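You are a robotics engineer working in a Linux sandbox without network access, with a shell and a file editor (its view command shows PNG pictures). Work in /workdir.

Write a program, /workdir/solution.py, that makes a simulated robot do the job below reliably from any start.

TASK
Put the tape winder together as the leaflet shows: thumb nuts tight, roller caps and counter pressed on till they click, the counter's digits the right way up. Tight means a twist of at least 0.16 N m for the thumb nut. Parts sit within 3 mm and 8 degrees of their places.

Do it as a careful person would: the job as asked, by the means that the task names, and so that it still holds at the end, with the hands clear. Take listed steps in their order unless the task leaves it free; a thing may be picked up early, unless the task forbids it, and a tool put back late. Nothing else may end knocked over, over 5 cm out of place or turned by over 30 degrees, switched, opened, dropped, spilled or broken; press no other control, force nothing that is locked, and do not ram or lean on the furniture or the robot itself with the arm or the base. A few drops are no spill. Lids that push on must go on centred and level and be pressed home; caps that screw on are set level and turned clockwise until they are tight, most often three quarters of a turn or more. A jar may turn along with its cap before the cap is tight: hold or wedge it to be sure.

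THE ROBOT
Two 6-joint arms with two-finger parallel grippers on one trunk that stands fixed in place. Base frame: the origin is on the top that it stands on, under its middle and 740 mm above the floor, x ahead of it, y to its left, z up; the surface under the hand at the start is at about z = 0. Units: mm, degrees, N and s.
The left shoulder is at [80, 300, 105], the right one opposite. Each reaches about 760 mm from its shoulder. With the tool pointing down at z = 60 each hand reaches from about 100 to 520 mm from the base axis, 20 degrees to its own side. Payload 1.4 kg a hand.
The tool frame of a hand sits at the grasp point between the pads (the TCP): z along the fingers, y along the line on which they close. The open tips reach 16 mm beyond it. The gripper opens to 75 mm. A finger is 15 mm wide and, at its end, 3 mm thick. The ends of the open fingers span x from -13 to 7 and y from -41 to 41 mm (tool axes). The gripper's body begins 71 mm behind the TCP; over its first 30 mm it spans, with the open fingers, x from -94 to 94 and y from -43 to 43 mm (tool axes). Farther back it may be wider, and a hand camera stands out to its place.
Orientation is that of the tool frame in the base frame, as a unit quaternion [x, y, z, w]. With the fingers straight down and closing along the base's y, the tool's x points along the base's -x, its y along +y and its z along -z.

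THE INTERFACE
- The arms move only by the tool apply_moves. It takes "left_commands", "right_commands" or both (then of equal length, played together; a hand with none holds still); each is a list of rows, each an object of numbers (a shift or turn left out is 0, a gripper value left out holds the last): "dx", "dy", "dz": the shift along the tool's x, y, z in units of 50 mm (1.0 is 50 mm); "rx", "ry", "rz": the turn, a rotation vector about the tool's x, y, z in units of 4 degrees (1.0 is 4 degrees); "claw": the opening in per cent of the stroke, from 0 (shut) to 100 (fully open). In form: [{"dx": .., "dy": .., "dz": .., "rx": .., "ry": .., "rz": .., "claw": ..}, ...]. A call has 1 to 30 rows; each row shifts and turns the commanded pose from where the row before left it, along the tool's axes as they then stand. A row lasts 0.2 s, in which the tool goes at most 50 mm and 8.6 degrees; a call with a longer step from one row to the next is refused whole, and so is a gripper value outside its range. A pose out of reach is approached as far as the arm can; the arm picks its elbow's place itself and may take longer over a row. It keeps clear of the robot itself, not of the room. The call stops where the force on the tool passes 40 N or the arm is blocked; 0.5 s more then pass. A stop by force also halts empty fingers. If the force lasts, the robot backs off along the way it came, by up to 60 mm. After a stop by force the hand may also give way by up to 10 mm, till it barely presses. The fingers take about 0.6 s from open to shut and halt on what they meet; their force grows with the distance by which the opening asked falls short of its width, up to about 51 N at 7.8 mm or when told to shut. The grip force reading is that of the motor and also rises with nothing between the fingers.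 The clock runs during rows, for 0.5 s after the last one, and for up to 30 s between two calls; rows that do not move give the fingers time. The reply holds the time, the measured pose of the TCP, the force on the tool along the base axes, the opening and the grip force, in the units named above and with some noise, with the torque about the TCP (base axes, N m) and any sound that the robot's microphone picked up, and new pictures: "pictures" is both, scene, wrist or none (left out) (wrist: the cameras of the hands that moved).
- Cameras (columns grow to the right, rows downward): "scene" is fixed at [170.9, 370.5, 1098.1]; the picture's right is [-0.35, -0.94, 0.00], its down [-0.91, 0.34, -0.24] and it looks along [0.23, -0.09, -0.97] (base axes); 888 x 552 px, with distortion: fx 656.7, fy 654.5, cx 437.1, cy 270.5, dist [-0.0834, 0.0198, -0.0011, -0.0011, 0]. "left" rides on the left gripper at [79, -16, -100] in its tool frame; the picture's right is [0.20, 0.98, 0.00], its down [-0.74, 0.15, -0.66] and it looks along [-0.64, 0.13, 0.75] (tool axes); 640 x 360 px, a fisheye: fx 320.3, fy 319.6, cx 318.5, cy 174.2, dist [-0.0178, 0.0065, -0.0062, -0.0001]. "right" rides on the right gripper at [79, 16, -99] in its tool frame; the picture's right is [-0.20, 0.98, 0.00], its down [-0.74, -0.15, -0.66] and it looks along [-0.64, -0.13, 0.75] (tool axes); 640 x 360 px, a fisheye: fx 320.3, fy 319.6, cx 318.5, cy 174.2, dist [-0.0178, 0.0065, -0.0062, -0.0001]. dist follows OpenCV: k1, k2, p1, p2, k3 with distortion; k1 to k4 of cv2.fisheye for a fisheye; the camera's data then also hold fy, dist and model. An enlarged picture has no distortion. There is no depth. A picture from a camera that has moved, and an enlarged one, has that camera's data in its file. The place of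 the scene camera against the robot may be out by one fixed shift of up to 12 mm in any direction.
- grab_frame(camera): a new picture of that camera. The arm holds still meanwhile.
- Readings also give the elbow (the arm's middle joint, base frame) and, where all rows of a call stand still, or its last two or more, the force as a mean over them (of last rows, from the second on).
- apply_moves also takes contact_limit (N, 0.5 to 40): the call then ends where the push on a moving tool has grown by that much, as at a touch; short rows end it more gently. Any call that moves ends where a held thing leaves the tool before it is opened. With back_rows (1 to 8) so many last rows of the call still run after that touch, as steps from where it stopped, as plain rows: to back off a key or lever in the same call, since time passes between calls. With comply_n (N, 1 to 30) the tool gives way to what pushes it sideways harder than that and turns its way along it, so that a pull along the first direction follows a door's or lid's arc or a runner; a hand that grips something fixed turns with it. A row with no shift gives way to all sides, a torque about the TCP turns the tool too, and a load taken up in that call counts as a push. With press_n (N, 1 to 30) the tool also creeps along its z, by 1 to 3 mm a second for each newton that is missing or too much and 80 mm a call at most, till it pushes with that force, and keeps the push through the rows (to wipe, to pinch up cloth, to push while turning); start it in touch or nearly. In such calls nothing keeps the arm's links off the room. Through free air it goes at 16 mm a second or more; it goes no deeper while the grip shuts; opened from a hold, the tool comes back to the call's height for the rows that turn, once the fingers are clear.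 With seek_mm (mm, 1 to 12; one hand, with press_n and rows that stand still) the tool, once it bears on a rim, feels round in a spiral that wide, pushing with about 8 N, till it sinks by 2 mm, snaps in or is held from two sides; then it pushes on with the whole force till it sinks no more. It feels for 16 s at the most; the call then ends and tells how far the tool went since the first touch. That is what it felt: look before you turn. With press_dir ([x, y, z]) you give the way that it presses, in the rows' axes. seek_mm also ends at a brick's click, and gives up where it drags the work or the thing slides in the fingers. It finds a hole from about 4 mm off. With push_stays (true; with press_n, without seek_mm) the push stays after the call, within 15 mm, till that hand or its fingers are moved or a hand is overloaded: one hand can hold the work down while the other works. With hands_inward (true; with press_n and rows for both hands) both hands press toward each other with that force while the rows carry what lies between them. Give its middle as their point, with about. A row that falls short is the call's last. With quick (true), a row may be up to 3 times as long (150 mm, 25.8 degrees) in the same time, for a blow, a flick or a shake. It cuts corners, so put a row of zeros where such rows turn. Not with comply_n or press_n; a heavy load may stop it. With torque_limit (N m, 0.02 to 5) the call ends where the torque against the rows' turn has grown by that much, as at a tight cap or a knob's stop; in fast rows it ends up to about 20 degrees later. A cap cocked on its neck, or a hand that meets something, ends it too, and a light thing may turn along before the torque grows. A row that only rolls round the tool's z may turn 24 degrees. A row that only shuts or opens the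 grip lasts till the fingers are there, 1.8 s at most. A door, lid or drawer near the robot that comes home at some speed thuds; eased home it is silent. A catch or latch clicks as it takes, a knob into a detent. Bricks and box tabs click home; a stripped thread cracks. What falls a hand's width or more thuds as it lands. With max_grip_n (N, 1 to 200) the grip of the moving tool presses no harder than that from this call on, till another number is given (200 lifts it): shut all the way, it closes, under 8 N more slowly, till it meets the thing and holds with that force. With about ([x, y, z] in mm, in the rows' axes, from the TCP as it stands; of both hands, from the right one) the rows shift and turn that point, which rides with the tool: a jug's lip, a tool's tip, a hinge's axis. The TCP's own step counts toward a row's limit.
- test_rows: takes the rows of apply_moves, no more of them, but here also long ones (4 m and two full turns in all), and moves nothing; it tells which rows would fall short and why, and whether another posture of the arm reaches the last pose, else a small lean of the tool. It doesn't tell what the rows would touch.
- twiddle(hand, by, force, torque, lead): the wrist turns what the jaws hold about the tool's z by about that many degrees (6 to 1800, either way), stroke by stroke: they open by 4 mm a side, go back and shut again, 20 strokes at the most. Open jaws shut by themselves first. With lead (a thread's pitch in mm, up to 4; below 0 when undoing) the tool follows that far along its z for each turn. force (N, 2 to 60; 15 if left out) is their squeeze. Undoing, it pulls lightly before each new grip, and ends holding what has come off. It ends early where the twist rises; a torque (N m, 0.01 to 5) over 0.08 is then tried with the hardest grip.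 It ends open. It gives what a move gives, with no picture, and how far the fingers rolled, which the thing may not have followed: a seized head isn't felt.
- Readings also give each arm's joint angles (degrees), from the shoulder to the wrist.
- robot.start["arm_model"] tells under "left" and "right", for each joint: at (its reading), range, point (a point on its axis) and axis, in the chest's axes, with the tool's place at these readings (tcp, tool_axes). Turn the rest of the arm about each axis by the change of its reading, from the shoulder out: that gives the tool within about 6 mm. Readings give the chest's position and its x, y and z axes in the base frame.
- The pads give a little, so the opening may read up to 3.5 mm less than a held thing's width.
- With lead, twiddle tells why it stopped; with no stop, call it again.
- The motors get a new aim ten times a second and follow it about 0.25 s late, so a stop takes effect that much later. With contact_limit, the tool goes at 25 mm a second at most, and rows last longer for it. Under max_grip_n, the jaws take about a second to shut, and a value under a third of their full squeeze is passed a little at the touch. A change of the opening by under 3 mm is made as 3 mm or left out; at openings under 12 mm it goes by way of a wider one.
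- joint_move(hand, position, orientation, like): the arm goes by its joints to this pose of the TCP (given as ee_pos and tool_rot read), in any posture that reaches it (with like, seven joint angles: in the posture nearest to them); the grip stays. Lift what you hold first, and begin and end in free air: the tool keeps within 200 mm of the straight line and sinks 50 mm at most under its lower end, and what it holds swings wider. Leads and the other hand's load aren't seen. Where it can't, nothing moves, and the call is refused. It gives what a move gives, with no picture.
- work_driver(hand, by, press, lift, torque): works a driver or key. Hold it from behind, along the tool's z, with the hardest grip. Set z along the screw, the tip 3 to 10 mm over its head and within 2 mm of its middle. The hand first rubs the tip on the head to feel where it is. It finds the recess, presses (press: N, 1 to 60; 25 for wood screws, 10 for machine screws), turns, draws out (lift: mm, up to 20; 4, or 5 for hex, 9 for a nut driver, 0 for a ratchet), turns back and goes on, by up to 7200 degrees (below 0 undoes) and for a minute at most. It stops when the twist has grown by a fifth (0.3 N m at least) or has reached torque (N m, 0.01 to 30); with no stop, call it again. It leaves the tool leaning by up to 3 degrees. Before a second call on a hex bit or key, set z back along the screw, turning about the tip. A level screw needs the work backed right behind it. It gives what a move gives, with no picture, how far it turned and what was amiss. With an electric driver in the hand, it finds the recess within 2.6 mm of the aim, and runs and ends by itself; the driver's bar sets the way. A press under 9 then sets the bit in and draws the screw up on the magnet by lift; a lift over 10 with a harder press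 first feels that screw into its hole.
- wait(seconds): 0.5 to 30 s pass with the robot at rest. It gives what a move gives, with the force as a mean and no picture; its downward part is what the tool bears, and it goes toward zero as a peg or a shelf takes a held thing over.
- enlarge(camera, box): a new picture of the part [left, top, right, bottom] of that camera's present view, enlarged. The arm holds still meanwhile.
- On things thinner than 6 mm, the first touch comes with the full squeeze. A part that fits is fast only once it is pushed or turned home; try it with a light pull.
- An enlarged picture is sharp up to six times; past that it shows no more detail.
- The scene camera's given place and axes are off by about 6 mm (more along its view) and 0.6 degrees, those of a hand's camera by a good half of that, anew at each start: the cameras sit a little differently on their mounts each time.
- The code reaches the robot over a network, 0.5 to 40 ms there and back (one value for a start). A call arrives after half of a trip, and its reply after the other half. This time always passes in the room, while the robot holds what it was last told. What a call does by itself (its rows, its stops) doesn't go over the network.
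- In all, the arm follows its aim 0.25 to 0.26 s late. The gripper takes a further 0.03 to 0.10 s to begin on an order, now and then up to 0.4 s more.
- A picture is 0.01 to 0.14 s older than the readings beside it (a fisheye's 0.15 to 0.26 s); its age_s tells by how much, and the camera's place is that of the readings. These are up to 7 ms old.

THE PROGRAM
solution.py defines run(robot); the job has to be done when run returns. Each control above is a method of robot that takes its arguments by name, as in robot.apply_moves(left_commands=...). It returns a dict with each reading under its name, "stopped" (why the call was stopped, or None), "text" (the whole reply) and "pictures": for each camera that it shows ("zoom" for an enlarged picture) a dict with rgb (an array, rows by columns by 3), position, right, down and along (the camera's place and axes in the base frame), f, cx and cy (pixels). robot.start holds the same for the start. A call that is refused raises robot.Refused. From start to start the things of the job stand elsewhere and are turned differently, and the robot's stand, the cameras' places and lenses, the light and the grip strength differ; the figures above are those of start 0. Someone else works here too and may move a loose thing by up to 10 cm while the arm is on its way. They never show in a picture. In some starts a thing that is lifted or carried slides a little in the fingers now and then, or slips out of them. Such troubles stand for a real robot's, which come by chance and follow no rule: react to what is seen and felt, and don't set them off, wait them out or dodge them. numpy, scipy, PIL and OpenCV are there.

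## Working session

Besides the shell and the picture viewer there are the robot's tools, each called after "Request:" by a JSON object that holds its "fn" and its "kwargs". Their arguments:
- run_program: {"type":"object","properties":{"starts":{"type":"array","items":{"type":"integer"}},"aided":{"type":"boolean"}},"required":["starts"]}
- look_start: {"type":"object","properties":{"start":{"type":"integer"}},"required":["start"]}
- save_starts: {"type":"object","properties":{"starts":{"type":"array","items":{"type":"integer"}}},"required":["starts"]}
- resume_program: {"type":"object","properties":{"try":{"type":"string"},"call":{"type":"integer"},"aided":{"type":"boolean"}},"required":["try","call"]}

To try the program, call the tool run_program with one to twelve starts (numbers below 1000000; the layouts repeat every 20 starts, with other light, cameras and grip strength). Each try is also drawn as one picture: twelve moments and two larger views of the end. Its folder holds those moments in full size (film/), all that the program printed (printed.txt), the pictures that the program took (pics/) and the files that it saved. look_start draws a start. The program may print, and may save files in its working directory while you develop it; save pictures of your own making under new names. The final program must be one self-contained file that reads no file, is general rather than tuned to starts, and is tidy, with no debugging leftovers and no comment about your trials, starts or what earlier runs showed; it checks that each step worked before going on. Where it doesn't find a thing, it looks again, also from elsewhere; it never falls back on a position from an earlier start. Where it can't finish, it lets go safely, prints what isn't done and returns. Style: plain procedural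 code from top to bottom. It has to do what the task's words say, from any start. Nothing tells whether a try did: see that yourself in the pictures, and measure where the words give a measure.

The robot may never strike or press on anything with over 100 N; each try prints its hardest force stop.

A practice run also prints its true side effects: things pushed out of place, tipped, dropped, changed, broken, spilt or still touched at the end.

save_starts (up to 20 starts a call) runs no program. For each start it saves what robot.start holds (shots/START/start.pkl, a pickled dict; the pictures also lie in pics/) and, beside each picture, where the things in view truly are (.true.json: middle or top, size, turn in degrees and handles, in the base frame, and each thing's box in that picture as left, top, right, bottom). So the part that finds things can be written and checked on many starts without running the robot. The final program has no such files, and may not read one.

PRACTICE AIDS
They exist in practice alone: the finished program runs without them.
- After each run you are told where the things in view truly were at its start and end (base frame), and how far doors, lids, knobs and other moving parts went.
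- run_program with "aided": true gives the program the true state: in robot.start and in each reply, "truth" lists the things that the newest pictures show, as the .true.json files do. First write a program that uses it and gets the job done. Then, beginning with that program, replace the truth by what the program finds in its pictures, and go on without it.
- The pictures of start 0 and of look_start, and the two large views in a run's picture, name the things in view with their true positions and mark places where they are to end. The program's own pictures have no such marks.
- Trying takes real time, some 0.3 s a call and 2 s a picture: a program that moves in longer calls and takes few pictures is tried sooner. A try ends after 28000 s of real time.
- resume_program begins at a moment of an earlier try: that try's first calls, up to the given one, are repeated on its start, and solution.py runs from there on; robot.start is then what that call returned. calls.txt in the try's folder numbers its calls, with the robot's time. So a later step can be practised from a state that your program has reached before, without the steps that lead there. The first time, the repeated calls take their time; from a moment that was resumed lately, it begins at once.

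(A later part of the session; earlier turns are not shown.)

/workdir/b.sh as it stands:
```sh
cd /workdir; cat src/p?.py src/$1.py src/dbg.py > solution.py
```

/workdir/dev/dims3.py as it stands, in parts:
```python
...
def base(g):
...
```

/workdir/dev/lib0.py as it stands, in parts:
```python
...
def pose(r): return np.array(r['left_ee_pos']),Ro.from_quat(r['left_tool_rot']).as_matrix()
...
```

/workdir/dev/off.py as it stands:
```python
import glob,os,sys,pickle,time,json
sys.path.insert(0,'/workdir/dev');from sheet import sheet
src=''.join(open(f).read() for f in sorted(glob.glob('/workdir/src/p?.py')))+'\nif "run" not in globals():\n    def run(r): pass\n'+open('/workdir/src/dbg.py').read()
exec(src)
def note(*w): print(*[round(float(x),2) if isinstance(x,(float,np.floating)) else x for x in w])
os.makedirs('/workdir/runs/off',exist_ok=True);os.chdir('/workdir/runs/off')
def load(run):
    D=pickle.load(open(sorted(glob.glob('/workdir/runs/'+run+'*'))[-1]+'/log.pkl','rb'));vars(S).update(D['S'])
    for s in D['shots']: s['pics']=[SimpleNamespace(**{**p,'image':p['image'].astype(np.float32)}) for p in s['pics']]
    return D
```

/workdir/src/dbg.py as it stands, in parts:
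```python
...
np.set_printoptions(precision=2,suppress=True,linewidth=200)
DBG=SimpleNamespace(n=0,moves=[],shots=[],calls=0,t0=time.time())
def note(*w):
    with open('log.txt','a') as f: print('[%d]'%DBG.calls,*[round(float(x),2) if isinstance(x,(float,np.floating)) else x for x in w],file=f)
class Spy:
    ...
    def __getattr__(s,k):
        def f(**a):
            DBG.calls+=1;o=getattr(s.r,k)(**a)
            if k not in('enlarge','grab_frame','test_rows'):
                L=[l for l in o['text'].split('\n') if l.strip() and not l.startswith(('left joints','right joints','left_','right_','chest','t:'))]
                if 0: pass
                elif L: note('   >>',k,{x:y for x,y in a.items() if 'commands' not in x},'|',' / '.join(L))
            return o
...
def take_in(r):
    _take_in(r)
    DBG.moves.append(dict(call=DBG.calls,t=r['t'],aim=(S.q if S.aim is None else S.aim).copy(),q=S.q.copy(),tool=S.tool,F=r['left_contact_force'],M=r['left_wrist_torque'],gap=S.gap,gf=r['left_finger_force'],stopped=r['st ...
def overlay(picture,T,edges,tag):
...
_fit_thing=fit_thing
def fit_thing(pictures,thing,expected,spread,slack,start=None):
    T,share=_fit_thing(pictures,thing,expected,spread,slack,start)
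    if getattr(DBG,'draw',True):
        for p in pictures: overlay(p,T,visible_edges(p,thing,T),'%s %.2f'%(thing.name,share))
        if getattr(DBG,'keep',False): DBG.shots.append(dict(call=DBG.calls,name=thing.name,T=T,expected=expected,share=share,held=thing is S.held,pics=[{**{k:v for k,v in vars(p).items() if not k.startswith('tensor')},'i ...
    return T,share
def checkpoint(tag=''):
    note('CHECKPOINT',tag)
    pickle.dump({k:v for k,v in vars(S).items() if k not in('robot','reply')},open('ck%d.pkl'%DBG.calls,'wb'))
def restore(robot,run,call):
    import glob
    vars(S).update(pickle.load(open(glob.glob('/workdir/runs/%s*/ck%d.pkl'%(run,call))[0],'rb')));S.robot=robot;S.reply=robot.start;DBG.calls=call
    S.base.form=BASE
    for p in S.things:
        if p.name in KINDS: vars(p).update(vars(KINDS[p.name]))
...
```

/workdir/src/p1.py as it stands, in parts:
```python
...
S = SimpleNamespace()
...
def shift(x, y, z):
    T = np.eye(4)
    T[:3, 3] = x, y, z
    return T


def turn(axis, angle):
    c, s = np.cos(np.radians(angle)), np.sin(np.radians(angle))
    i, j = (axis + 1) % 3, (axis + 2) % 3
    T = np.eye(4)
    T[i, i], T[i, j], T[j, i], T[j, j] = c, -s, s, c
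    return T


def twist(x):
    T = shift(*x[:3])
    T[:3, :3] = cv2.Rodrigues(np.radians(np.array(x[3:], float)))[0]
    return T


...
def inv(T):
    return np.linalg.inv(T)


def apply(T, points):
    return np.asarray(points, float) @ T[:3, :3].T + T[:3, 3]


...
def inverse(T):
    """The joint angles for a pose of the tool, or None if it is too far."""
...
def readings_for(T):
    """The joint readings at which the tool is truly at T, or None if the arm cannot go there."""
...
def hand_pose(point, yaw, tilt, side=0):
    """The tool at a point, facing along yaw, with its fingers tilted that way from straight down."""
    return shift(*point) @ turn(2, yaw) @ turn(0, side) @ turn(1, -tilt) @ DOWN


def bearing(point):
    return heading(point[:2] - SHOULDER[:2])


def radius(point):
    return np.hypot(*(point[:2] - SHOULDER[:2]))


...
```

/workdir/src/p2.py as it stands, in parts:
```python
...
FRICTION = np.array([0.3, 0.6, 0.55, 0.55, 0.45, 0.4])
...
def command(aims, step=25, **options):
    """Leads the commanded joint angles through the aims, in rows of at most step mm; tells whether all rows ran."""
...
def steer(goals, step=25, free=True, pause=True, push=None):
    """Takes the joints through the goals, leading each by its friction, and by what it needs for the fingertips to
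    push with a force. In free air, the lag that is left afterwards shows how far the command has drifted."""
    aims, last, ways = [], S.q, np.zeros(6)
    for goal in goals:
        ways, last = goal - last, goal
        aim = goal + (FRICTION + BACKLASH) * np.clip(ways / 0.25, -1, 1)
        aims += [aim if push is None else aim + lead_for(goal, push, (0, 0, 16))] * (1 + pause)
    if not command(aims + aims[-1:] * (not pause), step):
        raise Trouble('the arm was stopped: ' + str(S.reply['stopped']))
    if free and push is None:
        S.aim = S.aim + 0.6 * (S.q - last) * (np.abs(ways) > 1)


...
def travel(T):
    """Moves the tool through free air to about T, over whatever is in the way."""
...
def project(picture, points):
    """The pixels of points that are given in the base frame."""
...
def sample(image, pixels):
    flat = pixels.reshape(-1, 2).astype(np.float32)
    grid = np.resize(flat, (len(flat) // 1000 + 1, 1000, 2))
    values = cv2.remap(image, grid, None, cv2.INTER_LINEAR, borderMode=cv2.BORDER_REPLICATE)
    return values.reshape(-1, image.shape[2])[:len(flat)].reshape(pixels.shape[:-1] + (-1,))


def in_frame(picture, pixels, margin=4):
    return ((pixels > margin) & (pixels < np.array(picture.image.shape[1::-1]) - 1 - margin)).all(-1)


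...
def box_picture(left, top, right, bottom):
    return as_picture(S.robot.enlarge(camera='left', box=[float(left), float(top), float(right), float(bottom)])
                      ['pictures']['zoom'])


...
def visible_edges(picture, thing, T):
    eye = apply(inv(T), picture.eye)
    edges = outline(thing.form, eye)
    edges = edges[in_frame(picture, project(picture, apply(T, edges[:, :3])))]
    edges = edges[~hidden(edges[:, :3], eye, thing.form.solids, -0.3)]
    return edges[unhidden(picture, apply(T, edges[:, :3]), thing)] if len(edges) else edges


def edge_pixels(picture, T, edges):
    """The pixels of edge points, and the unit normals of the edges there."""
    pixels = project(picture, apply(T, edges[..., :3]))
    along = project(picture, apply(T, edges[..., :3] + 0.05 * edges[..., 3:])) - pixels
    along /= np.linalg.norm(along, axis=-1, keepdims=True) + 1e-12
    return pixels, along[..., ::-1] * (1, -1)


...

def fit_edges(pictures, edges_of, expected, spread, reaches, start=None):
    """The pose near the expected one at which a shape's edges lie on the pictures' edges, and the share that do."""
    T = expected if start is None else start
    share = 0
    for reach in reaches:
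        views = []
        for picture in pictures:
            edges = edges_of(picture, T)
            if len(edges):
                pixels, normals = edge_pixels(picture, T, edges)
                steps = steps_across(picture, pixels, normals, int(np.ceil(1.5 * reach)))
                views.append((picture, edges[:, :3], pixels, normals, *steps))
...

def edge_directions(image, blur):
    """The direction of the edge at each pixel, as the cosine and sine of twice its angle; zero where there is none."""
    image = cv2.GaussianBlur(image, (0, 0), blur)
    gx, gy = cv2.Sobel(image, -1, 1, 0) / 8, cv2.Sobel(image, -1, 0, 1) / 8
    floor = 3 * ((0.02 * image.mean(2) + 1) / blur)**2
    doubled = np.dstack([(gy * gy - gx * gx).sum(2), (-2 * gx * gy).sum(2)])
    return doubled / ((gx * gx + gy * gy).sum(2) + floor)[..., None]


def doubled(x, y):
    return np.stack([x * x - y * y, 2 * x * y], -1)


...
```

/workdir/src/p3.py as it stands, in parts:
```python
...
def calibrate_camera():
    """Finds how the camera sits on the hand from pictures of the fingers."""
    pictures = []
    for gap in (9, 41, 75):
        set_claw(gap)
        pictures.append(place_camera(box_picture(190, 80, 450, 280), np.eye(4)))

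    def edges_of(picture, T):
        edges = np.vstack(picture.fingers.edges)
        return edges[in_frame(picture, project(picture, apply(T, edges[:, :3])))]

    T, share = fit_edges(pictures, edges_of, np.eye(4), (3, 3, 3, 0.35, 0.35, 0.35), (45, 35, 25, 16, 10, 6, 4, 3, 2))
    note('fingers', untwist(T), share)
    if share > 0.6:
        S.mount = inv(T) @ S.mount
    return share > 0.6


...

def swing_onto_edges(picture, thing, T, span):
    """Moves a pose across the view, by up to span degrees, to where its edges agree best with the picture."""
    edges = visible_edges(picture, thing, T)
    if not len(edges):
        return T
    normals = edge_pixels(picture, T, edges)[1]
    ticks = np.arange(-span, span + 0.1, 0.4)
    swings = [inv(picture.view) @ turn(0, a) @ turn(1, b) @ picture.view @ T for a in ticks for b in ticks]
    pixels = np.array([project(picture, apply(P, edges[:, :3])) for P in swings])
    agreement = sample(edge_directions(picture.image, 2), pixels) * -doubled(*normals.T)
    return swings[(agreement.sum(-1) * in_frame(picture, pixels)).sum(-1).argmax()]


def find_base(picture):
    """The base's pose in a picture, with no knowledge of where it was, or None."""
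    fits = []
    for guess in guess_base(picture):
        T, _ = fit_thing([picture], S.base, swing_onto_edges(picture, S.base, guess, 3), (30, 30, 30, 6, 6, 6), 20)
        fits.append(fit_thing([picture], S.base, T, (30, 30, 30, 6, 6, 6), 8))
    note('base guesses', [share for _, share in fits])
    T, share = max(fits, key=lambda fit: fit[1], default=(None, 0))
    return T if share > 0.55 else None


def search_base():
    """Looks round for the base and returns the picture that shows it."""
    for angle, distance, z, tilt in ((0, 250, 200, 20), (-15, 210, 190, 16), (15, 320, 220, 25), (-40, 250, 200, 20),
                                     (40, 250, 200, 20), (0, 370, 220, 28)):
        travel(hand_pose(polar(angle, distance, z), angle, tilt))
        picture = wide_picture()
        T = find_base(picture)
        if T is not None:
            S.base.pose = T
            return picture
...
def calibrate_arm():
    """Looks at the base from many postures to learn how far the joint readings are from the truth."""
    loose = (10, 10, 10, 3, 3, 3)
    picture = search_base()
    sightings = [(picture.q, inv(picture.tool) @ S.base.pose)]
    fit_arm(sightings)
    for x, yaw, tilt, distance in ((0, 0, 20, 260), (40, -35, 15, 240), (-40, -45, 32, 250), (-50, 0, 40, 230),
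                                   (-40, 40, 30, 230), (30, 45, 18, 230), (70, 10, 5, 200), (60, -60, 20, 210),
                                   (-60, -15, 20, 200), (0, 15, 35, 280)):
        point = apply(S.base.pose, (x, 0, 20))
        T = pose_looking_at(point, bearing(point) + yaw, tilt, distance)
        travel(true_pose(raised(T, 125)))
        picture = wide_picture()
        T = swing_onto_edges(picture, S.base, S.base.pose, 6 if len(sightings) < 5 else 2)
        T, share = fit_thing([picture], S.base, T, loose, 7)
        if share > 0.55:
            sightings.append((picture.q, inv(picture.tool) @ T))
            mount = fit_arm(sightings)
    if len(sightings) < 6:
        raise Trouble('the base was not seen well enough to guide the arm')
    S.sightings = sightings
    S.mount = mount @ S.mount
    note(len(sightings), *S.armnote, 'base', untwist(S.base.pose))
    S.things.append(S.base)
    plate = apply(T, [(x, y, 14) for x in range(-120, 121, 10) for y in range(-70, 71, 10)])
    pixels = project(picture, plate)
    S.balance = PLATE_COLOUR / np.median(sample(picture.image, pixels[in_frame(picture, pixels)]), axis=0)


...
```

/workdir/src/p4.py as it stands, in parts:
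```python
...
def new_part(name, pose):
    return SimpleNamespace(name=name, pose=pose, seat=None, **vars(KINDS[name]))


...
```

```bash
cd /workdir; python3 - <<'E'
p=open('src/p3.py').read()
a=p.index('def swing_onto_edges');b=p.index('def find_base')
p=p[:a]+p[b:]
p=p.replace('''        T, _ = fit_thing([picture], S.base, swing_onto_edges(picture, S.base, guess, 3), (30, 30, 30, 6, 6, 6), 20)
        fits.append(fit_thing([picture], S.base, T, (30, 30, 30, 6, 6, 6), 8))''','''        T, _ = fit_thing(picture, S.base, guess, (30, 30, 30, 6, 6, 6), 20)
        fits.append(fit_thing(picture, S.base, T, (30, 30, 30, 6, 6, 6), 8))''')
p=p.replace('''        T = swing_onto_edges(picture, S.base, S.base.pose, 6 if len(sightings) < 5 else 2)
        T, share = fit_thing([picture], S.base, T, loose, 7)''','''        T = swing_onto_edges(picture, S.base, S.base.pose, 6 if len(sightings) < 5 else 2)
        T, share = fit_thing(picture, S.base, T, loose, 7)''')
open('src/p3.py','w').write(p)
p=open('src/p2.py').read()
a=p.index('def fit_thing');b=p.index('def edge_directions')
p=p[:a]+'''def swing_onto_edges(picture, thing, T, span):
    """Moves a pose across the view, by up to span degrees, to where its edges agree best with the picture."""
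    edges = visible_edges(picture, thing, T)
    if not len(edges):
        return T
    normals = edge_pixels(picture, T, edges)[1]
    ticks = np.linspace(-span, span, 25)
    swings = [inv(picture.view) @ turn(0, a) @ turn(1, b) @ picture.view @ T for a in ticks for b in ticks]
    pixels = np.array([project(picture, apply(P, edges[:, :3])) for P in swings])
    blur = np.clip(0.55 * picture.fx * np.radians(span / 12), 1.2, 4)
    agreement = sample(edge_directions(picture.image, blur), pixels) * -doubled(*normals.T)
    return swings[(agreement.sum(-1) * in_frame(picture, pixels)).sum(-1).argmax()]


def fit_thing(picture, thing, expected, spread, slack):
    """Fits a thing whose edges may lie up to slack mm from where they are expected. A doubtful fit is tried again
    from the best place within that slack."""
    distance = np.linalg.norm(picture.eye - expected[:3, 3])
    scale = picture.fx / distance

    def fit(start, slack):
        first, last = np.clip(slack * scale, 3, 45), max(2, 0.45 * scale)
        reaches = np.geomspace(first, last, 3 + int(first > 4 * last) + int(first > 8 * last))
        return fit_edges([picture], lambda picture, T: visible_edges(picture, thing, T), expected, spread, reaches, start)

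    best = fit(expected, slack)
    if best[1] < 0.85:
        other = fit(swing_onto_edges(picture, thing, expected, np.degrees(1.5 * slack / distance)), 0.5 * slack)
        best = other if other[1] > best[1] + 0.03 else best
    return best


'''+p[b:]
p=p.replace("def fit_edges(pictures, edges_of, expected, spread, reaches, start=None):","def fit_edges(pictures, edges_of, expected, spread, reaches, T):").replace("    T = expected if start is None else start\n","")
open('src/p2.py','w').write(p)
import re
for f in('p3','p4','p6'):
    p=open('src/%s.py'%f).read().replace('fit_thing([picture],','fit_thing(picture,')
    p=p.replace("(3, 3, 3, 0.35, 0.35, 0.35), (45, 35, 25, 16, 10, 6, 4, 3, 2))","(3, 3, 3, 0.35, 0.35, 0.35),\n                         (45, 35, 25, 16, 10, 6, 4, 3, 2), np.eye(4))")
    open('src/%s.py'%f,'w').write(p)
p=open('src/dbg.py').read()
p=p.replace("def fit_thing(pictures,thing,expected,spread,slack,start=None):\n    T,share=_fit_thing(pictures,thing,expected,spread,slack,start)","def fit_thing(picture,thing,expected,spread,slack):\n    T,share=_fit_thing(picture,thing,expected,spread,slack);pictures=[picture]")
p=p.replace("DBG.calls+=1;o=","DBG.calls+=1\n            for r in a.get('left_commands',[]): DBG.cmd=DBG.cmd@twist([r.get(n,0)*u for n,u in zip(('dx','dy','dz','rx','ry','rz'),(50,50,50,4,4,4))])\n            o=")
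p=p.replace("calls=0,","calls=0,cmd=np.eye(4),").replace("DBG.moves.append(dict(","DBG.moves.append(dict(cmd=DBG.cmd,raw=np.delete(r['left_joint angles'],2),pos=r['left_ee_pos'],rot=r['left_tool_rot'],")
open('src/dbg.py','w').write(p)
E
python3 - <<'E'
exec(open('/workdir/dev/off.py').read())
D=load('017');S.things=[];S.held=None;DBG.draw=False
for s in D['shots'][20:30]:
    t0=time.time();T,sh=fit_thing(s['pics'][0],new_part(s['name'],0),s['expected'],(5,5,2,.2,.2,.01),3);print(s['call'],s['share'],T[:3,3],sh,time.time()-t0)
E
sh b.sh t6
```

```text
88 0.6784140969162996 [685.09 356.75   3.26] 0.6784140969162996 0.09941625595092773
92 0.7674418604651163 [671.51 375.66   1.87] 0.7627906976744186 0.08376026153564453
94 0.7813953488372093 [652.99 392.9    1.88] 0.7813953488372093 0.08618927001953125
96 0.813953488372093 [633.05 413.02   3.61] 0.813953488372093 0.08533310890197754
101 0.7574468085106383 [636.7  414.54   6.93] 0.7574468085106383 0.08684039115905762
103 0.24882629107981222 [633.76 415.4    3.05] 0.9112149532710281 0.08572745323181152
105 0.3581395348837209 [634.59 416.58   2.75] 0.8721461187214612 0.08597135543823242
107 0.3691588785046729 [634.91 414.94   3.36] 0.9061032863849765 0.08770942687988281
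109 0.19626168224299065 [634.25 416.41   1.97] 0.897196261682243 0.08755230903625488
113 0.3385416666666667 [618.91 412.28  18.04] 0.8074866310160428 0.08621096611022949
```

Request:
{"fn": "run_program", "kwargs": {"starts": [2]}}

```text
start 2: the program ran to its end; ended at 205 s after 154 calls; force stops 1, the hardest at 40 N; side effects: none; picture: runs/018_start2/film.png
truly, at the start (base frame, mm): winder base middle [470.0, 282.0, 34.0], turned -138.0 degrees; lower flange middle [778.0, 445.0, 14.0], turned -135.0 degrees; lower flange middle [693.0, 361.0, 14.0], turned -135.0 degrees; full roll middle [701.0, 539.0, 14.0], turned -135.0 degrees; upper flange middle [375.0, 42.0, 12.0], turned -135.0 degrees; empty core middle [647.0, 484.0, 14.0], turned -135.0 degrees; crank flange middle [290.0, -42.0, 12.0], turned -135.0 degrees; guide roller middle [331.0, 120.0, 16.0], turned -135.0 degrees; guide roller middle [293.0, 82.0, 16.0], turned -135.0 degrees; guide roller middle [255.0, 44.0, 16.0], turned -135.0 degrees; thumb nut middle [170.0, 47.0, 13.0], turned 135.0 degrees; thumb nut middle [214.0, 3.0, 13.0], turned 135.0 degrees; roller cap middle [287.0, 164.0, 11.0], turned 135.0 degrees; roller cap middle [249.0, 126.0, 11.0], turned 135.0 degrees; roller cap middle [211.0, 88.0, 11.0], turned 135.0 degrees; counter middle [595.0, 433.0, 23.0], turned -135.0 degrees
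truly, at the end (base frame, mm): winder base middle [470.0, 282.0, 34.0], turned -138.0 degrees; lower flange middle [778.0, 446.0, 14.0], turned -135.0 degrees; lower flange middle [546.0, 324.0, 28.0], turned -139.0 degrees; full roll middle [701.0, 539.0, 14.0], turned -135.0 degrees; upper flange middle [375.0, 42.0, 12.0], turned -135.0 degrees; empty core middle [647.0, 485.0, 14.0], turned -135.0 degrees; crank flange middle [290.0, -42.0, 12.0], turned -135.0 degrees; guide roller middle [331.0, 120.0, 16.0], turned -135.0 degrees; guide roller middle [293.0, 82.0, 16.0], turned -135.0 degrees; guide roller middle [255.0, 44.0, 16.0], turned -135.0 degrees; thumb nut middle [170.0, 47.0, 13.0], turned 135.0 degrees; thumb nut middle [214.0, 3.0, 13.0], turned 135.0 degrees; roller cap middle [287.0, 164.0, 11.0], turned 135.0 degrees; roller cap middle [249.0, 126.0, 11.0], turned 135.0 degrees; roller cap middle [211.0, 88.0, 11.0], turned 135.0 degrees; counter middle [490.0, 259.0, 33.0], turned -139.0 degrees
```

```bash
cd /workdir; cut -c1-220 runs/018_start2/log.txt | grep -v '\] held\|\] base \[\|found' | tail -n +28
```

```text
[83] press 25 [0.8, -0.9, 24.9] [ 5.88 -5.58 -9.52 -1.07 -3.16 -1.62] [-0.12  7.26  5.92  7.09 -1.09 -0.57]
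[84] press 30 [0.8, -0.1, 29.0] [  7.67  -5.5  -13.18  -1.34  -3.57  -1.65] [-0.14  8.85  6.62  8.18 -1.24 -0.8 ]
[87]    seen [ 0.83 -1.22  0.18  0.01 -1.78 -1.17]
[89] CHECKPOINT lower flange
[89] ===== lower flange None inf
[91] tray [679.66 435.31   0.     0.     0.    45.  ] 0.55
[91] drag 25 -90 [-44.31  35.69   0.  ]
[94] loose lower flange [684.72 356.75   1.25] moved [ 1.06 -2.57 -1.37] 0.66 0.29
[96] finger [ 1.01 -0.59 -0.36] [-0.2, -0.2, 2.8]
[97] finger [ 1.4  -1.   -0.32] [6.1, 0.2, 4.2]
[98] loose lower flange [667.45 374.78   1.11] moved [ 4.72 -0.18 -0.14] 0.77 0.29
[99] finger [ 0.55  0.37 -0.45] [1.4, -2.1, 2.5]
[100] loose lower flange [645.06 394.57   0.95] moved [ 0.78 -0.73 -0.16] 0.76 0.32
[102] ===== lower flange (np.float64(-0.8181965413030223), 34, 0) 11.7
[105] loose lower flange [645.61 394.9    0.97] moved [0.56 0.34 0.02] 0.85 0.3
[107] loose lower flange [647.11 393.23   1.92] moved [ 1.49 -1.67  0.94] 0.9 0.3
[107] grasp miss [-1.11  1.7  -1.64  0.12  0.67 -0.6 ]
[109] loose lower flange [646.44 393.06   0.87] moved [-0.67 -0.17 -1.05] 0.86 0.31
[109] grasp miss [ 6.51  4.57  8.26  0.17  2.05 -0.91]
[111] loose lower flange [646.52 397.42   0.03] moved [ 0.08  4.36 -0.84] 0.92 0.33
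[111] grasp miss [-2.18  2.8  -0.1   0.41  0.83 -0.33]
[113] loose lower flange [645.81 400.16  -0.43] moved [-0.71  2.74 -0.46] 0.89 0.31
[113] grasp miss [ 0.02  0.74 -1.58  0.7   1.34 -0.05]
[115] gap 23.0 24 21.2
[123] line up [-0.06  2.4  -1.16] lean 0.61
[126] line up [ 0.14  6.23 -1.27] lean 0.12
[129] line up [0.28 5.67 1.32] lean 0.42
[132] line up [0.41 5.44 1.5 ] lean 0.47
[135] line up [ 0.57  5.33 -1.08] lean 0.27
[138] line up [ 1.53  3.3  -0.06] lean 0.14
[141] line up [ 1.27  2.84 -0.99] lean 0.11
[144] line up [-1.76  2.93  0.79] lean 0.17
[146] by readings [  1.02  -0.53  41.52  -1.33   0.53 130.28] [-2.9, -0.4, 0.8]
[148] lowered [  0.41  -1.24  41.32  -1.31   0.38 130.38] mouth 50
[149] down [ -0.51  -1.1   26.32  -0.21   0.21 130.  ] [1.3, -0.4, -0.3]
[150] down [ -0.8   -1.08  11.25  -0.13   0.07 130.31] [0.4, 0.0, 1.1]
[151]    >> apply_moves {} | stops so far: 1, the hardest at 40 N / stopped in row 2 (left hand): the force on the tool passed its limit at 40 N (the readings are from after the stop); the commanded pose is now the measu
[151] TROUBLE the arm was stopped: stopped in row 2 (left hand): the force on the tool passed its limit at 40 N (the readings are from after the stop); the commanded pose is now the measured one
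[152]    >> apply_moves {} | stops so far: 1, the hardest at 40 N
[153]    >> apply_moves {'max_grip_n': 200} | stops so far: 1, the hardest at 40 N
[154]    >> apply_moves {} | stops so far: 1, the hardest at 40 N
[154] CHECKPOINT nuts
[154] real s 252.7 sim t 205.3
```

```bash
cd /workdir; grep '151\]' runs/018_start2/log.txt | head -1; python3 - <<'E'
exec(open('/workdir/dev/off.py').read())
D=load('018');M=D['moves']
def meas(m):
    T=shift(*m['pos']);T[:3,:3]=Rotation.from_quat(m['rot']).as_matrix();return T
# fit the first command pose to all free moves
ms=[m for m in M if m['call']<150 and not 76<m['call']<86 and not 95<m['call']<101]
P0=meas(M[0])
def lag(x,m):
    q=inverse(P0@twist(x)@m['cmd']);return (q-m['raw']) if q is not None else np.zeros(6)
r=least_squares(lambda x:np.concatenate([lag(x,m) for m in ms if m['call']<40]),np.zeros(6),loss='soft_l1',f_scale=.5);print(r.x)
for a,b in zip(M,M[1:]):
    if b['call']>10 and (b['call']<60 or b['call']>100): print(b['call'],'r%3d'%radius(b['tool'][:3,3]),np.round(b['q']-a['q'],1),'true lag',np.round(lag(r.x,b),1),'believed',np.round(b['aim']-b['raw'],1),b['F'] if b['call']>148 else '')
E
```

```text
[151]    >> apply_moves {} | stops so far: 1, the hardest at 40 N / stopped in row 2 (left hand): the force on the tool passed its limit at 40 N (the readings are from after the stop); the commanded pose is now the measured one
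[2.12 0.08 1.09 0.21 0.35 0.04]
12 r369 [  2.7  23.4 -15.7 -10.4   0.3  -1.4] true lag [ 0.1 -0.1  0.5 -0.6  0.3 -0.3] believed [ 0.2  0.1  0.3 -0.8  0.7 -0.5] 
14 r368 [  2.5   5.3  -3.9   7.1  -9.1 -36.2] true lag [ 0.2  0.3  0.   0.5 -0.7 -0.3] believed [ 0.3  0.8 -0.8  0.5 -0.3 -0.4] 
16 r397 [-18.7  -2.4   6.5 -10.2 -17.2 -17.2] true lag [-0.6 -0.7  0.3 -0.2 -1.  -0.3] believed [-0.3 -0.4 -0.4 -0.2 -0.8 -0.3] 
18 r381 [ 10.6 -17.7  28.8 -33.5  25.6  52.4] true lag [-0.  -0.8  0.8 -0.3  0.2  0.3] believed [ 0.2 -0.6  0.9 -0.6  0.6  0.1] 
20 r400 [  9.6  17.5 -26.4  28.   22.5  44.1] true lag [-0.   0.3 -0.2  0.8  0.   0.4] believed [ 0.2  0.5 -0.4  0.6  0.3  0.4] 
22 r366 [ 0.7  1.  -4.7 12.7 -9.   1.7] true lag [ 0.4  0.5 -0.3  0.5 -0.7  0.6] believed [ 0.8  0.8 -0.6  0.3 -0.3  0.7] 
24 r377 [  1.2  12.8 -14.5   8.7 -12.2 -37.5] true lag [ 0.1  0.8 -0.5  0.7 -0.8 -0.6] believed [ 0.1  1.  -0.9  0.8 -0.5 -0.7] 
26 r363 [ -2.7 -12.4  17.7  -8.8 -18.5 -70.2] true lag [-0.5 -1.3  1.2 -0.7 -0.7 -0.5] believed [-0.4 -1.4  1.2 -1.  -0.4 -0.4] 
28 r444 [-10.2  13.6 -19.3  -5.7  12.   46.9] true lag [-0.5  1.  -1.   0.1  0.4  0.1] believed [-0.4  1.5 -1.8  0.3  0.7  0.1] 
30 r317 [ 14.7 -40.4  43.5 -15.7  18.6  34. ] true lag [ 0.1 -1.1  0.9 -0.4  0.2  0.5] believed [ 0.4 -1.1  1.2 -0.9  0.5  0.7] 
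32 r538 [-23.5  62.5 -85.9  24.5 -12.8 -19. ] true lag [-0.4  0.5 -0.2  0.8 -0.6 -0.3] believed [-0.2  1.9 -3.2  2.  -0.4 -0.2] 
34 r264 [ 60.8 -55.3  72.5   1.3  -0.2   0.7] true lag [ 0.4 -0.9  0.5 -0.1 -0.1 -0. ] believed [ 0.5 -0.8  1.  -0.6  0.2 -0.2] 
36 r548 [-54.9  52.8 -67.3  -7.    0.6  -1.2] true lag [-0.5  0.2  1.4 -0.6 -0.2  0.2] believed [-0.4  1.  -0.1 -0.2  0.   0.2] 
38 r342 [ 54.7 -39.5  54.    2.8  -1.1   1.3] true lag [ 0.2 -1.4  1.2  0.  -0.8 -0. ] believed [ 0.4 -1.5  1.9 -1.1  0.2 -0.2] 
40 r341 [ 0.1 -0.3  0.5 -0.2 -0.1 -0.1] true lag [ 0.2 -1.1  0.7  0.1 -0.7  0.1] believed [ 0.3 -0.7  0.6  0.   0.3 -0.1] 
41 r532 [-61.6  44.6 -47.2  -1.5   7.8  31.1] true lag [-0.7  1.2 -1.3  0.7  0.  -0.2] believed [-0.7  2.6 -5.3  2.6  0.7 -0.4] 
43 r539 [ -0.2  -0.5  11.8 -12.    0.1  -0.6] true lag [-0.3 -1.2  0.6 -0.6 -0.3 -0.4] believed [-0.  -1.4  0.2  0.7  0.2 -0.1] 
45 r539 [-0.4 -0.7  0.5 -0.2 -0.1 -0.1] true lag [ 0.3  0.7 -0.4  0.7 -0.4 -0.1] believed [ 0.6  0.4 -0.6  2.   0.1  0.1] 
47 r534 [ 0.1 -0.4 -0.4  1.6 -0.3 -0.2] true lag [ 0.3  0.7  0.6 -0.2 -0.3 -0.2] believed [0.5 0.6 0.4 0.3 0.2 0.1] 
49 r537 [ 0.3  0.4 -1.2  0.3 -0.2 -0.3] true lag [ 0.2  0.8  1.2 -0.9 -0.4 -0. ] believed [ 0.2  0.6  0.9 -0.2  0.2  0.2] 
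51 r536 [-0.  -0.  -0.2  0.3 -0.2 -0. ] true lag [ 0.1  0.9  0.8 -0.4 -0.3 -0.2] believed [0.2 0.8 0.5 0.3 0.2 0.1] 
52 r536 [ 0.1  0.3 -0.4  0.4  0.1  0. ] true lag [ 0.   0.7  0.8 -0.5 -0.4 -0.2] believed [0.2 0.4 0.5 0.2 0.1 0.1] 
53 r539 [ 0.   2.1 -9.7  7.2  0.  -0.1] true lag [-0.2  0.1  1.3 -0.6 -0.5 -0.2] believed [ 0.  -0.   0.7  0.4  0.   0.1] 
55 r416 [ 20.  -34.   54.7 -18.1   5.1  15.7] true lag [ 0.   0.9  0.5 -0.3 -0.1  0.2] believed [ 0.3  1.1 -0.5  0.6  0.5  0.6] 
58 r418 [ 0.2  0.9 -0.3 -0.2 -0.   0.1] true lag [ 0.3  0.5  0.6 -0.6  0.5  0.7] believed [ 0.6  0.8  0.4 -0.5  1.   1.1] 
101 r553 [ 0.3  0.  -0.1 -0.1 -0.2  0.1] true lag [-0.2 -0.2  0.8 -0.2  0.1 -0.1] believed [-0.1 -0.1  0.2  0.   0.2 -0. ] 
102 r555 [ 0.4 -0.2 -7.   7.8  0.   0.3] true lag [-0.3 -1.9  1.6 -0.7 -0.2 -0.3] believed [-0.2 -1.8  1.  -0.4 -0.  -0.2] 
103 r555 [-0.  -0.1 -0.1  0.1 -0.  -0. ] true lag [-0.3 -1.8  1.6 -0.7 -0.2 -0.3] believed [-0.2 -1.   0.1  0.1 -0.  -0.2] 
104 r583 [  3.7  11.3 -21.1   1.6  -3.5 -94.5] true lag [-0.1 -1.9  1.7 -1.3 -0.4 -0.2] believed [-0.1 -0.6 -0.8  0.1 -0.3 -0.1] 
106 r587 [ 0.2 -0.9  7.9 -8.5 -0.2 -0.4] true lag [-0.3 -0.6 -0.   0.6 -0.3  0.1] believed [-0.3  0.5 -1.2  1.3 -0.2  0.1] 
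108 r586 [ 0.3 -2.3  2.2 -1.4  0.   0.1] true lag [ 0.   1.6 -0.9  0.6 -0.1 -0. ] believed [ 0.   2.7 -2.2  1.3  0.  -0. ] 
110 r585 [-0.6  1.4 -0.3  0.1  0.1 -0.1] true lag [ 0.1  0.5  1.5 -0.6 -0.2  0. ] believed [ 0.4  0.2  0.4  0.  -0.1  0. ] 
112 r588 [-0.4  0.3 -0.2 -0.6 -0.  -0. ] true lag [ 0.2 -0.1  1.2 -0.3 -0.1 -0. ] believed [ 0.5 -0.1 -0.   0.7  0.  -0. ] 
114 r589 [ 0.3 -0.3 -0.2  0.2  0.2 -0. ] true lag [-0.2  0.8  1.2 -0.2 -0.2  0.1] believed [-0.1  0.7  0.1  0.7 -0.1  0.1] 
115 r587 [-0.1  0.4 -0.1  0.3 -0.1  0.1] true lag [-0.2  0.4  1.5 -0.6 -0.1 -0. ] believed [-0.1  0.3  0.4  0.3 -0.  -0. ] 
116 r588 [-0.1  0.  -6.   6.   0.   0. ] true lag [-0.  -0.2  1.3 -0.8 -0.1  0. ] believed [ 0.1 -0.1 -0.2  0.2  0.   0. ] 
118 r466 [  6.7 -31.8  42.   -8.4  -0.5  -1.1] true lag [-0.1 -1.2  1.2 -1.6 -0.7 -0. ] believed [ 0.1 -1.4  0.1 -0.6 -0.6 -0. ] 
121 r468 [-0.4 -0.3  1.9 -2.5 -0.   0.5] true lag [-0.5 -1.3  1.1 -1.5 -0.3  0.3] believed [-0.2 -1.   0.4 -0.6 -0.1  0.3] 
124 r467 [-0.2 -0.7  0.2 -0.1 -0.  -0.1] true lag [-0.2  0.6  0.6 -0.6 -0.2  0. ] believed [ 0.1  0.8 -0.1  0.4  0.   0. ] 
127 r470 [ 0.1  0.2 -0.1 -0.5  0.   0. ] true lag [-0.4 -0.2  0.7 -0.2 -0.2 -0. ] believed [-0.1 -0.2 -0.   0.9 -0.  -0. ] 
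130 r470 [-0.1 -0.   0.  -0.1  0.   0. ] true lag [-0.3  0.1  0.4  0.1 -0.2 -0. ] believed [ 0.   0.1 -0.2  1.  -0.  -0. ] 
133 r468 [ 0.1 -0.1  0.1  0.4  0.1  0. ] true lag [-0.3  0.1  0.5 -0.2 -0.3 -0. ] believed [-0.   0.1 -0.2  0.5 -0.1 -0. ] 
136 r468 [-0.  -0.   0.5 -0.7 -0.2 -0. ] true lag [ 0.1  0.   0.1  0.3 -0.   0. ] believed [ 0.4  0.  -0.6  1.1  0.1  0. ] 
139 r468 [ 0.1 -0.1  0.2 -0.1  0.2  0.2] true lag [ 0.2 -0.   0.6 -0.5 -0.3 -0.1] believed [ 0.5 -0.  -0.1  0.1 -0.1 -0.1] 
142 r469 [ 0.4  0.2 -0.2 -0.1 -0.1  0. ] true lag [-0.1 -0.1  0.7  0.1 -0.1 -0. ] believed [ 0.1 -0.1  0.   0.6  0.1 -0. ] 
145 r466 [-0.4 -0.1  0.4  0.5  0.   0. ] true lag [ 0.1  0.1  0.2 -0.2 -0.2 -0. ] believed [ 0.4  0.1 -0.5  0.3 -0.  -0. ] 
146 r467 [ 0.2  1.2  0.2 -0.9  0.1 -0. ] true lag [-0.4  0.8  0.5  0.  -0.3 -0. ] believed [-0.2  0.8 -0.1  0.8 -0.1 -0. ] 
149 r468 [-0.1  0.2  3.6 -4.6 -0.2 -0.4] true lag [-0.1 -0.3  0.8 -1.  -0.7 -0.3] believed [ 0.1 -0.4  0.3 -0.2 -0.5 -0.3] [1.3, -0.4, -0.3]
150 r468 [-0.   0.9  2.4 -3.4  0.1  0.3] true lag [ 0.   0.5  0.9 -0.9 -0.3  0.2] believed [ 0.2  0.4  0.3 -0.2 -0.2  0.2] [0.4, 0.0, 1.1]
151 r468 [-0.1  0.6  1.4 -1.9 -0.1 -0.1] true lag [ 0.1  0.9  1.6 -2.2 -0.4 -0.3] believed [ 0.3  0.7  1.1 -1.4 -0.3 -0.3] [-0.1, 0.0, -0.6]
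152 r468 [ 0.3  0.1  0.  -0.  -0.  -0. ] true lag [ 0.1  0.9  1.6 -2.2 -0.4 -0.3] believed [-0.2 -0.1  0.2 -0.1  0.  -0. ] [-0.1, -0.2, -0.3]
153 r469 [-0.   0.  -0.1 -0.3  0.4 -0. ] true lag [ 0.2  0.9  1.6 -1.9 -0.7 -0.2] believed [-0.1 -0.1  0.2  0.2 -0.3  0.1] [-0.4, -0.2, 0.2]
154 r469 [ -0.1  -2.8 -16.2  19.7  -0.1  -0. ] true lag [ 0.3 -1.1  2.  -1.8 -0.4 -0.3] believed [ 0.  -1.4 -0.4  0.5  0.1  0. ] [2.7, 0.2, -0.8]
```

```bash
cd /workdir
sed -i 's/S.aim = S.aim + 0.6 \* (S.q - last)/S.aim = S.aim + 0.15 * (S.q - last)/' src/p2.py
cat > src/t7.py <<'E'
def run(robot):
    restore(robot,'018',39);DBG.draw=False
    rng=np.random.default_rng(1);S.rec=[]
    for k,(xy,yaw,tilt) in enumerate((((-86,20),-10,28),((0,-40),10,16))):
        pt=apply(S.base.pose,xy+(110,))
        T0=hand_pose(pt,bearing(pt)+yaw,tilt)
        travel(T0)
        for mode in range(6):
            E=[];t=S.reply['t']
            for i in range(7):
                G=shift(*rng.uniform(-1.5,1.5,3))@T0;q=readings_for(G)
                sg=np.array([1,1,-1,1,1,1.])
                if mode==0: aims=[a for A,s in zip(np.linspace(2.4,.8,14),[1,-1]*9) for a in [q+s*A*sg*FRICTION]*2]
                if mode==1: aims=[q+s*A*sg*FRICTION for A,s in zip(np.linspace(2.4,.8,28),[1,-1]*19)]
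                if mode==2: aims=[q+s*A*sg*FRICTION for A,s in zip(np.linspace(4,.8,28),[1,-1]*19)]
                if mode==3: aims=[q-sg*2]*3+[q+sg*FRICTION]*2
                if mode==4: aims=[q-sg*2]*3+[q+sg*(FRICTION-d) for d in np.linspace(1.8,0,10)]
                if mode==5: aims=[q+sg*FRICTION*(d+.9*s) for d,s in zip(np.r_[[-4]*4,np.linspace(-4,.3,24)],[-1,1]*19)]
                command(aims+[q]*(mode!=3 and mode!=4),step=45)
                p=box_picture(130,0,510,200)
                T,share=fit_thing(p,S.base,S.base.pose,(10,10,10,3,3,3),4)
                tool=S.base.pose@inv(T)@p.tool
                Rz=turn(2,-bearing(pt))[:3,:3]
                E.append(np.r_[Rz@(tool-G)[:3,3],Rz@(S.tool-G)[:3,3],inverse(tool)-inverse(G)])
            E=np.array(E);note(k,mode,'mean',E.mean(0)[:6],'sd true',E.std(0,ddof=1)[:3],'read',E.std(0,ddof=1)[3:6],'q',E.std(0,ddof=1)[6:],(S.reply['t']-t)/7)
E
sh b.sh t7
```

```text
(no output)
```

Request:
{"fn": "resume_program", "kwargs": {"try": "018_start2", "call": 39}}

```text
start 2: the program ran to its end; ended at 572 s after 184 calls; force stops 0; side effects: none; picture: runs/019_start2/film.png
truly, at the start (base frame, mm): winder base middle [470.0, 282.0, 34.0], turned -138.0 degrees; lower flange middle [778.0, 445.0, 14.0], turned -135.0 degrees; lower flange middle [693.0, 361.0, 14.0], turned -135.0 degrees; full roll middle [701.0, 539.0, 14.0], turned -135.0 degrees; upper flange middle [375.0, 42.0, 12.0], turned -135.0 degrees; empty core middle [647.0, 484.0, 14.0], turned -135.0 degrees; crank flange middle [290.0, -42.0, 12.0], turned -135.0 degrees; guide roller middle [331.0, 120.0, 16.0], turned -135.0 degrees; guide roller middle [293.0, 82.0, 16.0], turned -135.0 degrees; guide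 roller middle [255.0, 44.0, 16.0], turned -135.0 degrees; thumb nut middle [170.0, 47.0, 13.0], turned 135.0 degrees; thumb nut middle [214.0, 3.0, 13.0], turned 135.0 degrees; roller cap middle [287.0, 164.0, 11.0], turned 135.0 degrees; roller cap middle [249.0, 126.0, 11.0], turned 135.0 degrees; roller cap middle [211.0, 88.0, 11.0], turned 135.0 degrees; counter middle [595.0, 433.0, 23.0], turned -135.0 degrees
truly, at the end (base frame, mm): winder base middle [470.0, 282.0, 34.0], turned -138.0 degrees; lower flange middle [778.0, 445.0, 14.0], turned -135.0 degrees; lower flange middle [693.0, 361.0, 14.0], turned -135.0 degrees; full roll middle [701.0, 539.0, 14.0], turned -135.0 degrees; upper flange middle [375.0, 42.0, 12.0], turned -135.0 degrees; empty core middle [647.0, 484.0, 14.0], turned -135.0 degrees; crank flange middle [290.0, -42.0, 12.0], turned -135.0 degrees; guide roller middle [331.0, 120.0, 16.0], turned -135.0 degrees; guide roller middle [293.0, 82.0, 16.0], turned -135.0 degrees; guide roller middle [255.0, 44.0, 16.0], turned -135.0 degrees; thumb nut middle [170.0, 47.0, 13.0], turned 135.0 degrees; thumb nut middle [214.0, 3.0, 13.0], turned 135.0 degrees; roller cap middle [287.0, 164.0, 11.0], turned 135.0 degrees; roller cap middle [249.0, 126.0, 11.0], turned 135.0 degrees; roller cap middle [211.0, 88.0, 11.0], turned 135.0 degrees; counter middle [595.0, 433.0, 23.0], turned -135.0 degrees
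```

```bash
cd /workdir; ls runs | tail -3; cut -c1-220 runs/019*/log.txt
```

```text
018_start2
019_start2
off
[54] 0 0 mean [-0.66 -1.24 -2.21 -1.27 -2.34 -3.95] sd true [1.03 0.44 1.68] read [0.97 0.98 1.76] q [0.07 0.15 0.26 0.39 0.15 0.1 ] 6.5
[68] 0 1 mean [-0.55 -2.21 -2.24 -1.03 -3.62 -4.02] sd true [0.76 0.29 1.03] read [0.71 0.56 1.  ] q [0.07 0.09 0.23 0.15 0.14 0.13] 6.51
[89] 0 2 mean [-0.14 -2.89 -1.54 -0.66 -4.97 -3.24] sd true [1.03 0.74 1.71] read [1.01 1.31 1.61] q [0.1  0.16 0.35 0.11 0.09 0.08] 9.44
[103] 0 3 mean [-0.14 -0.57  2.19 -0.51 -2.6   0.68] sd true [1.35 1.33 1.37] read [1.22 1.94 1.13] q [0.15 0.29 0.57 0.31 0.13 0.12] 1.81
[117] 0 4 mean [-0.72 -2.96  1.28 -1.33 -5.93 -0.14] sd true [0.61 0.73 0.87] read [0.72 0.97 0.92] q [0.11 0.19 0.43 0.31 0.14 0.15] 3.36
[131] 0 5 mean [ 0.42 -3.74  1.41 -0.11 -6.41 -0.17] sd true [1.15 0.64 0.71] read [1.25 0.96 0.6 ] q [0.08 0.31 0.58 0.29 0.08 0.13] 6.59
[146] 1 0 mean [ 2.99 -5.11 -2.17  2.85 -6.33 -2.63] sd true [0.62 0.53 0.76] read [0.68 0.36 0.77] q [0.07 0.15 0.17 0.18 0.1  0.06] 6.51
[160] 1 1 mean [ 2.71 -4.55 -2.27  2.47 -5.8  -2.79] sd true [0.38 0.31 0.5 ] read [0.46 0.39 0.55] q [0.06 0.08 0.2  0.16 0.07 0.17] 6.54
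[181] 1 2 mean [ 2.34 -4.8  -0.86  2.19 -6.31 -1.35] sd true [0.85 0.57 0.77] read [0.9  1.08 0.76] q [0.07 0.1  0.18 0.1  0.08 0.2 ] 9.51
[195] 1 3 mean [ 0.75 -2.38  1.1   0.49 -4.55  0.8 ] sd true [0.75 0.92 0.57] read [0.87 0.83 0.99] q [0.18 0.18 0.24 0.14 0.19 0.2 ] 1.83
[209] 1 4 mean [ 1.03 -4.05  0.52  0.86 -6.48  0.37] sd true [0.61 0.15 0.55] read [0.54 0.44 0.92] q [0.1  0.25 0.32 0.23 0.24 0.11] 3.46
[223] 1 5 mean [-0.17 -4.76 -0.09 -0.33 -6.96 -0.07] sd true [0.41 0.71 0.68] read [0.41 0.86 0.63] q [0.1  0.15 0.21 0.18 0.13 0.14] 6.6
[223] real s 423.22 sim t 572.0
```

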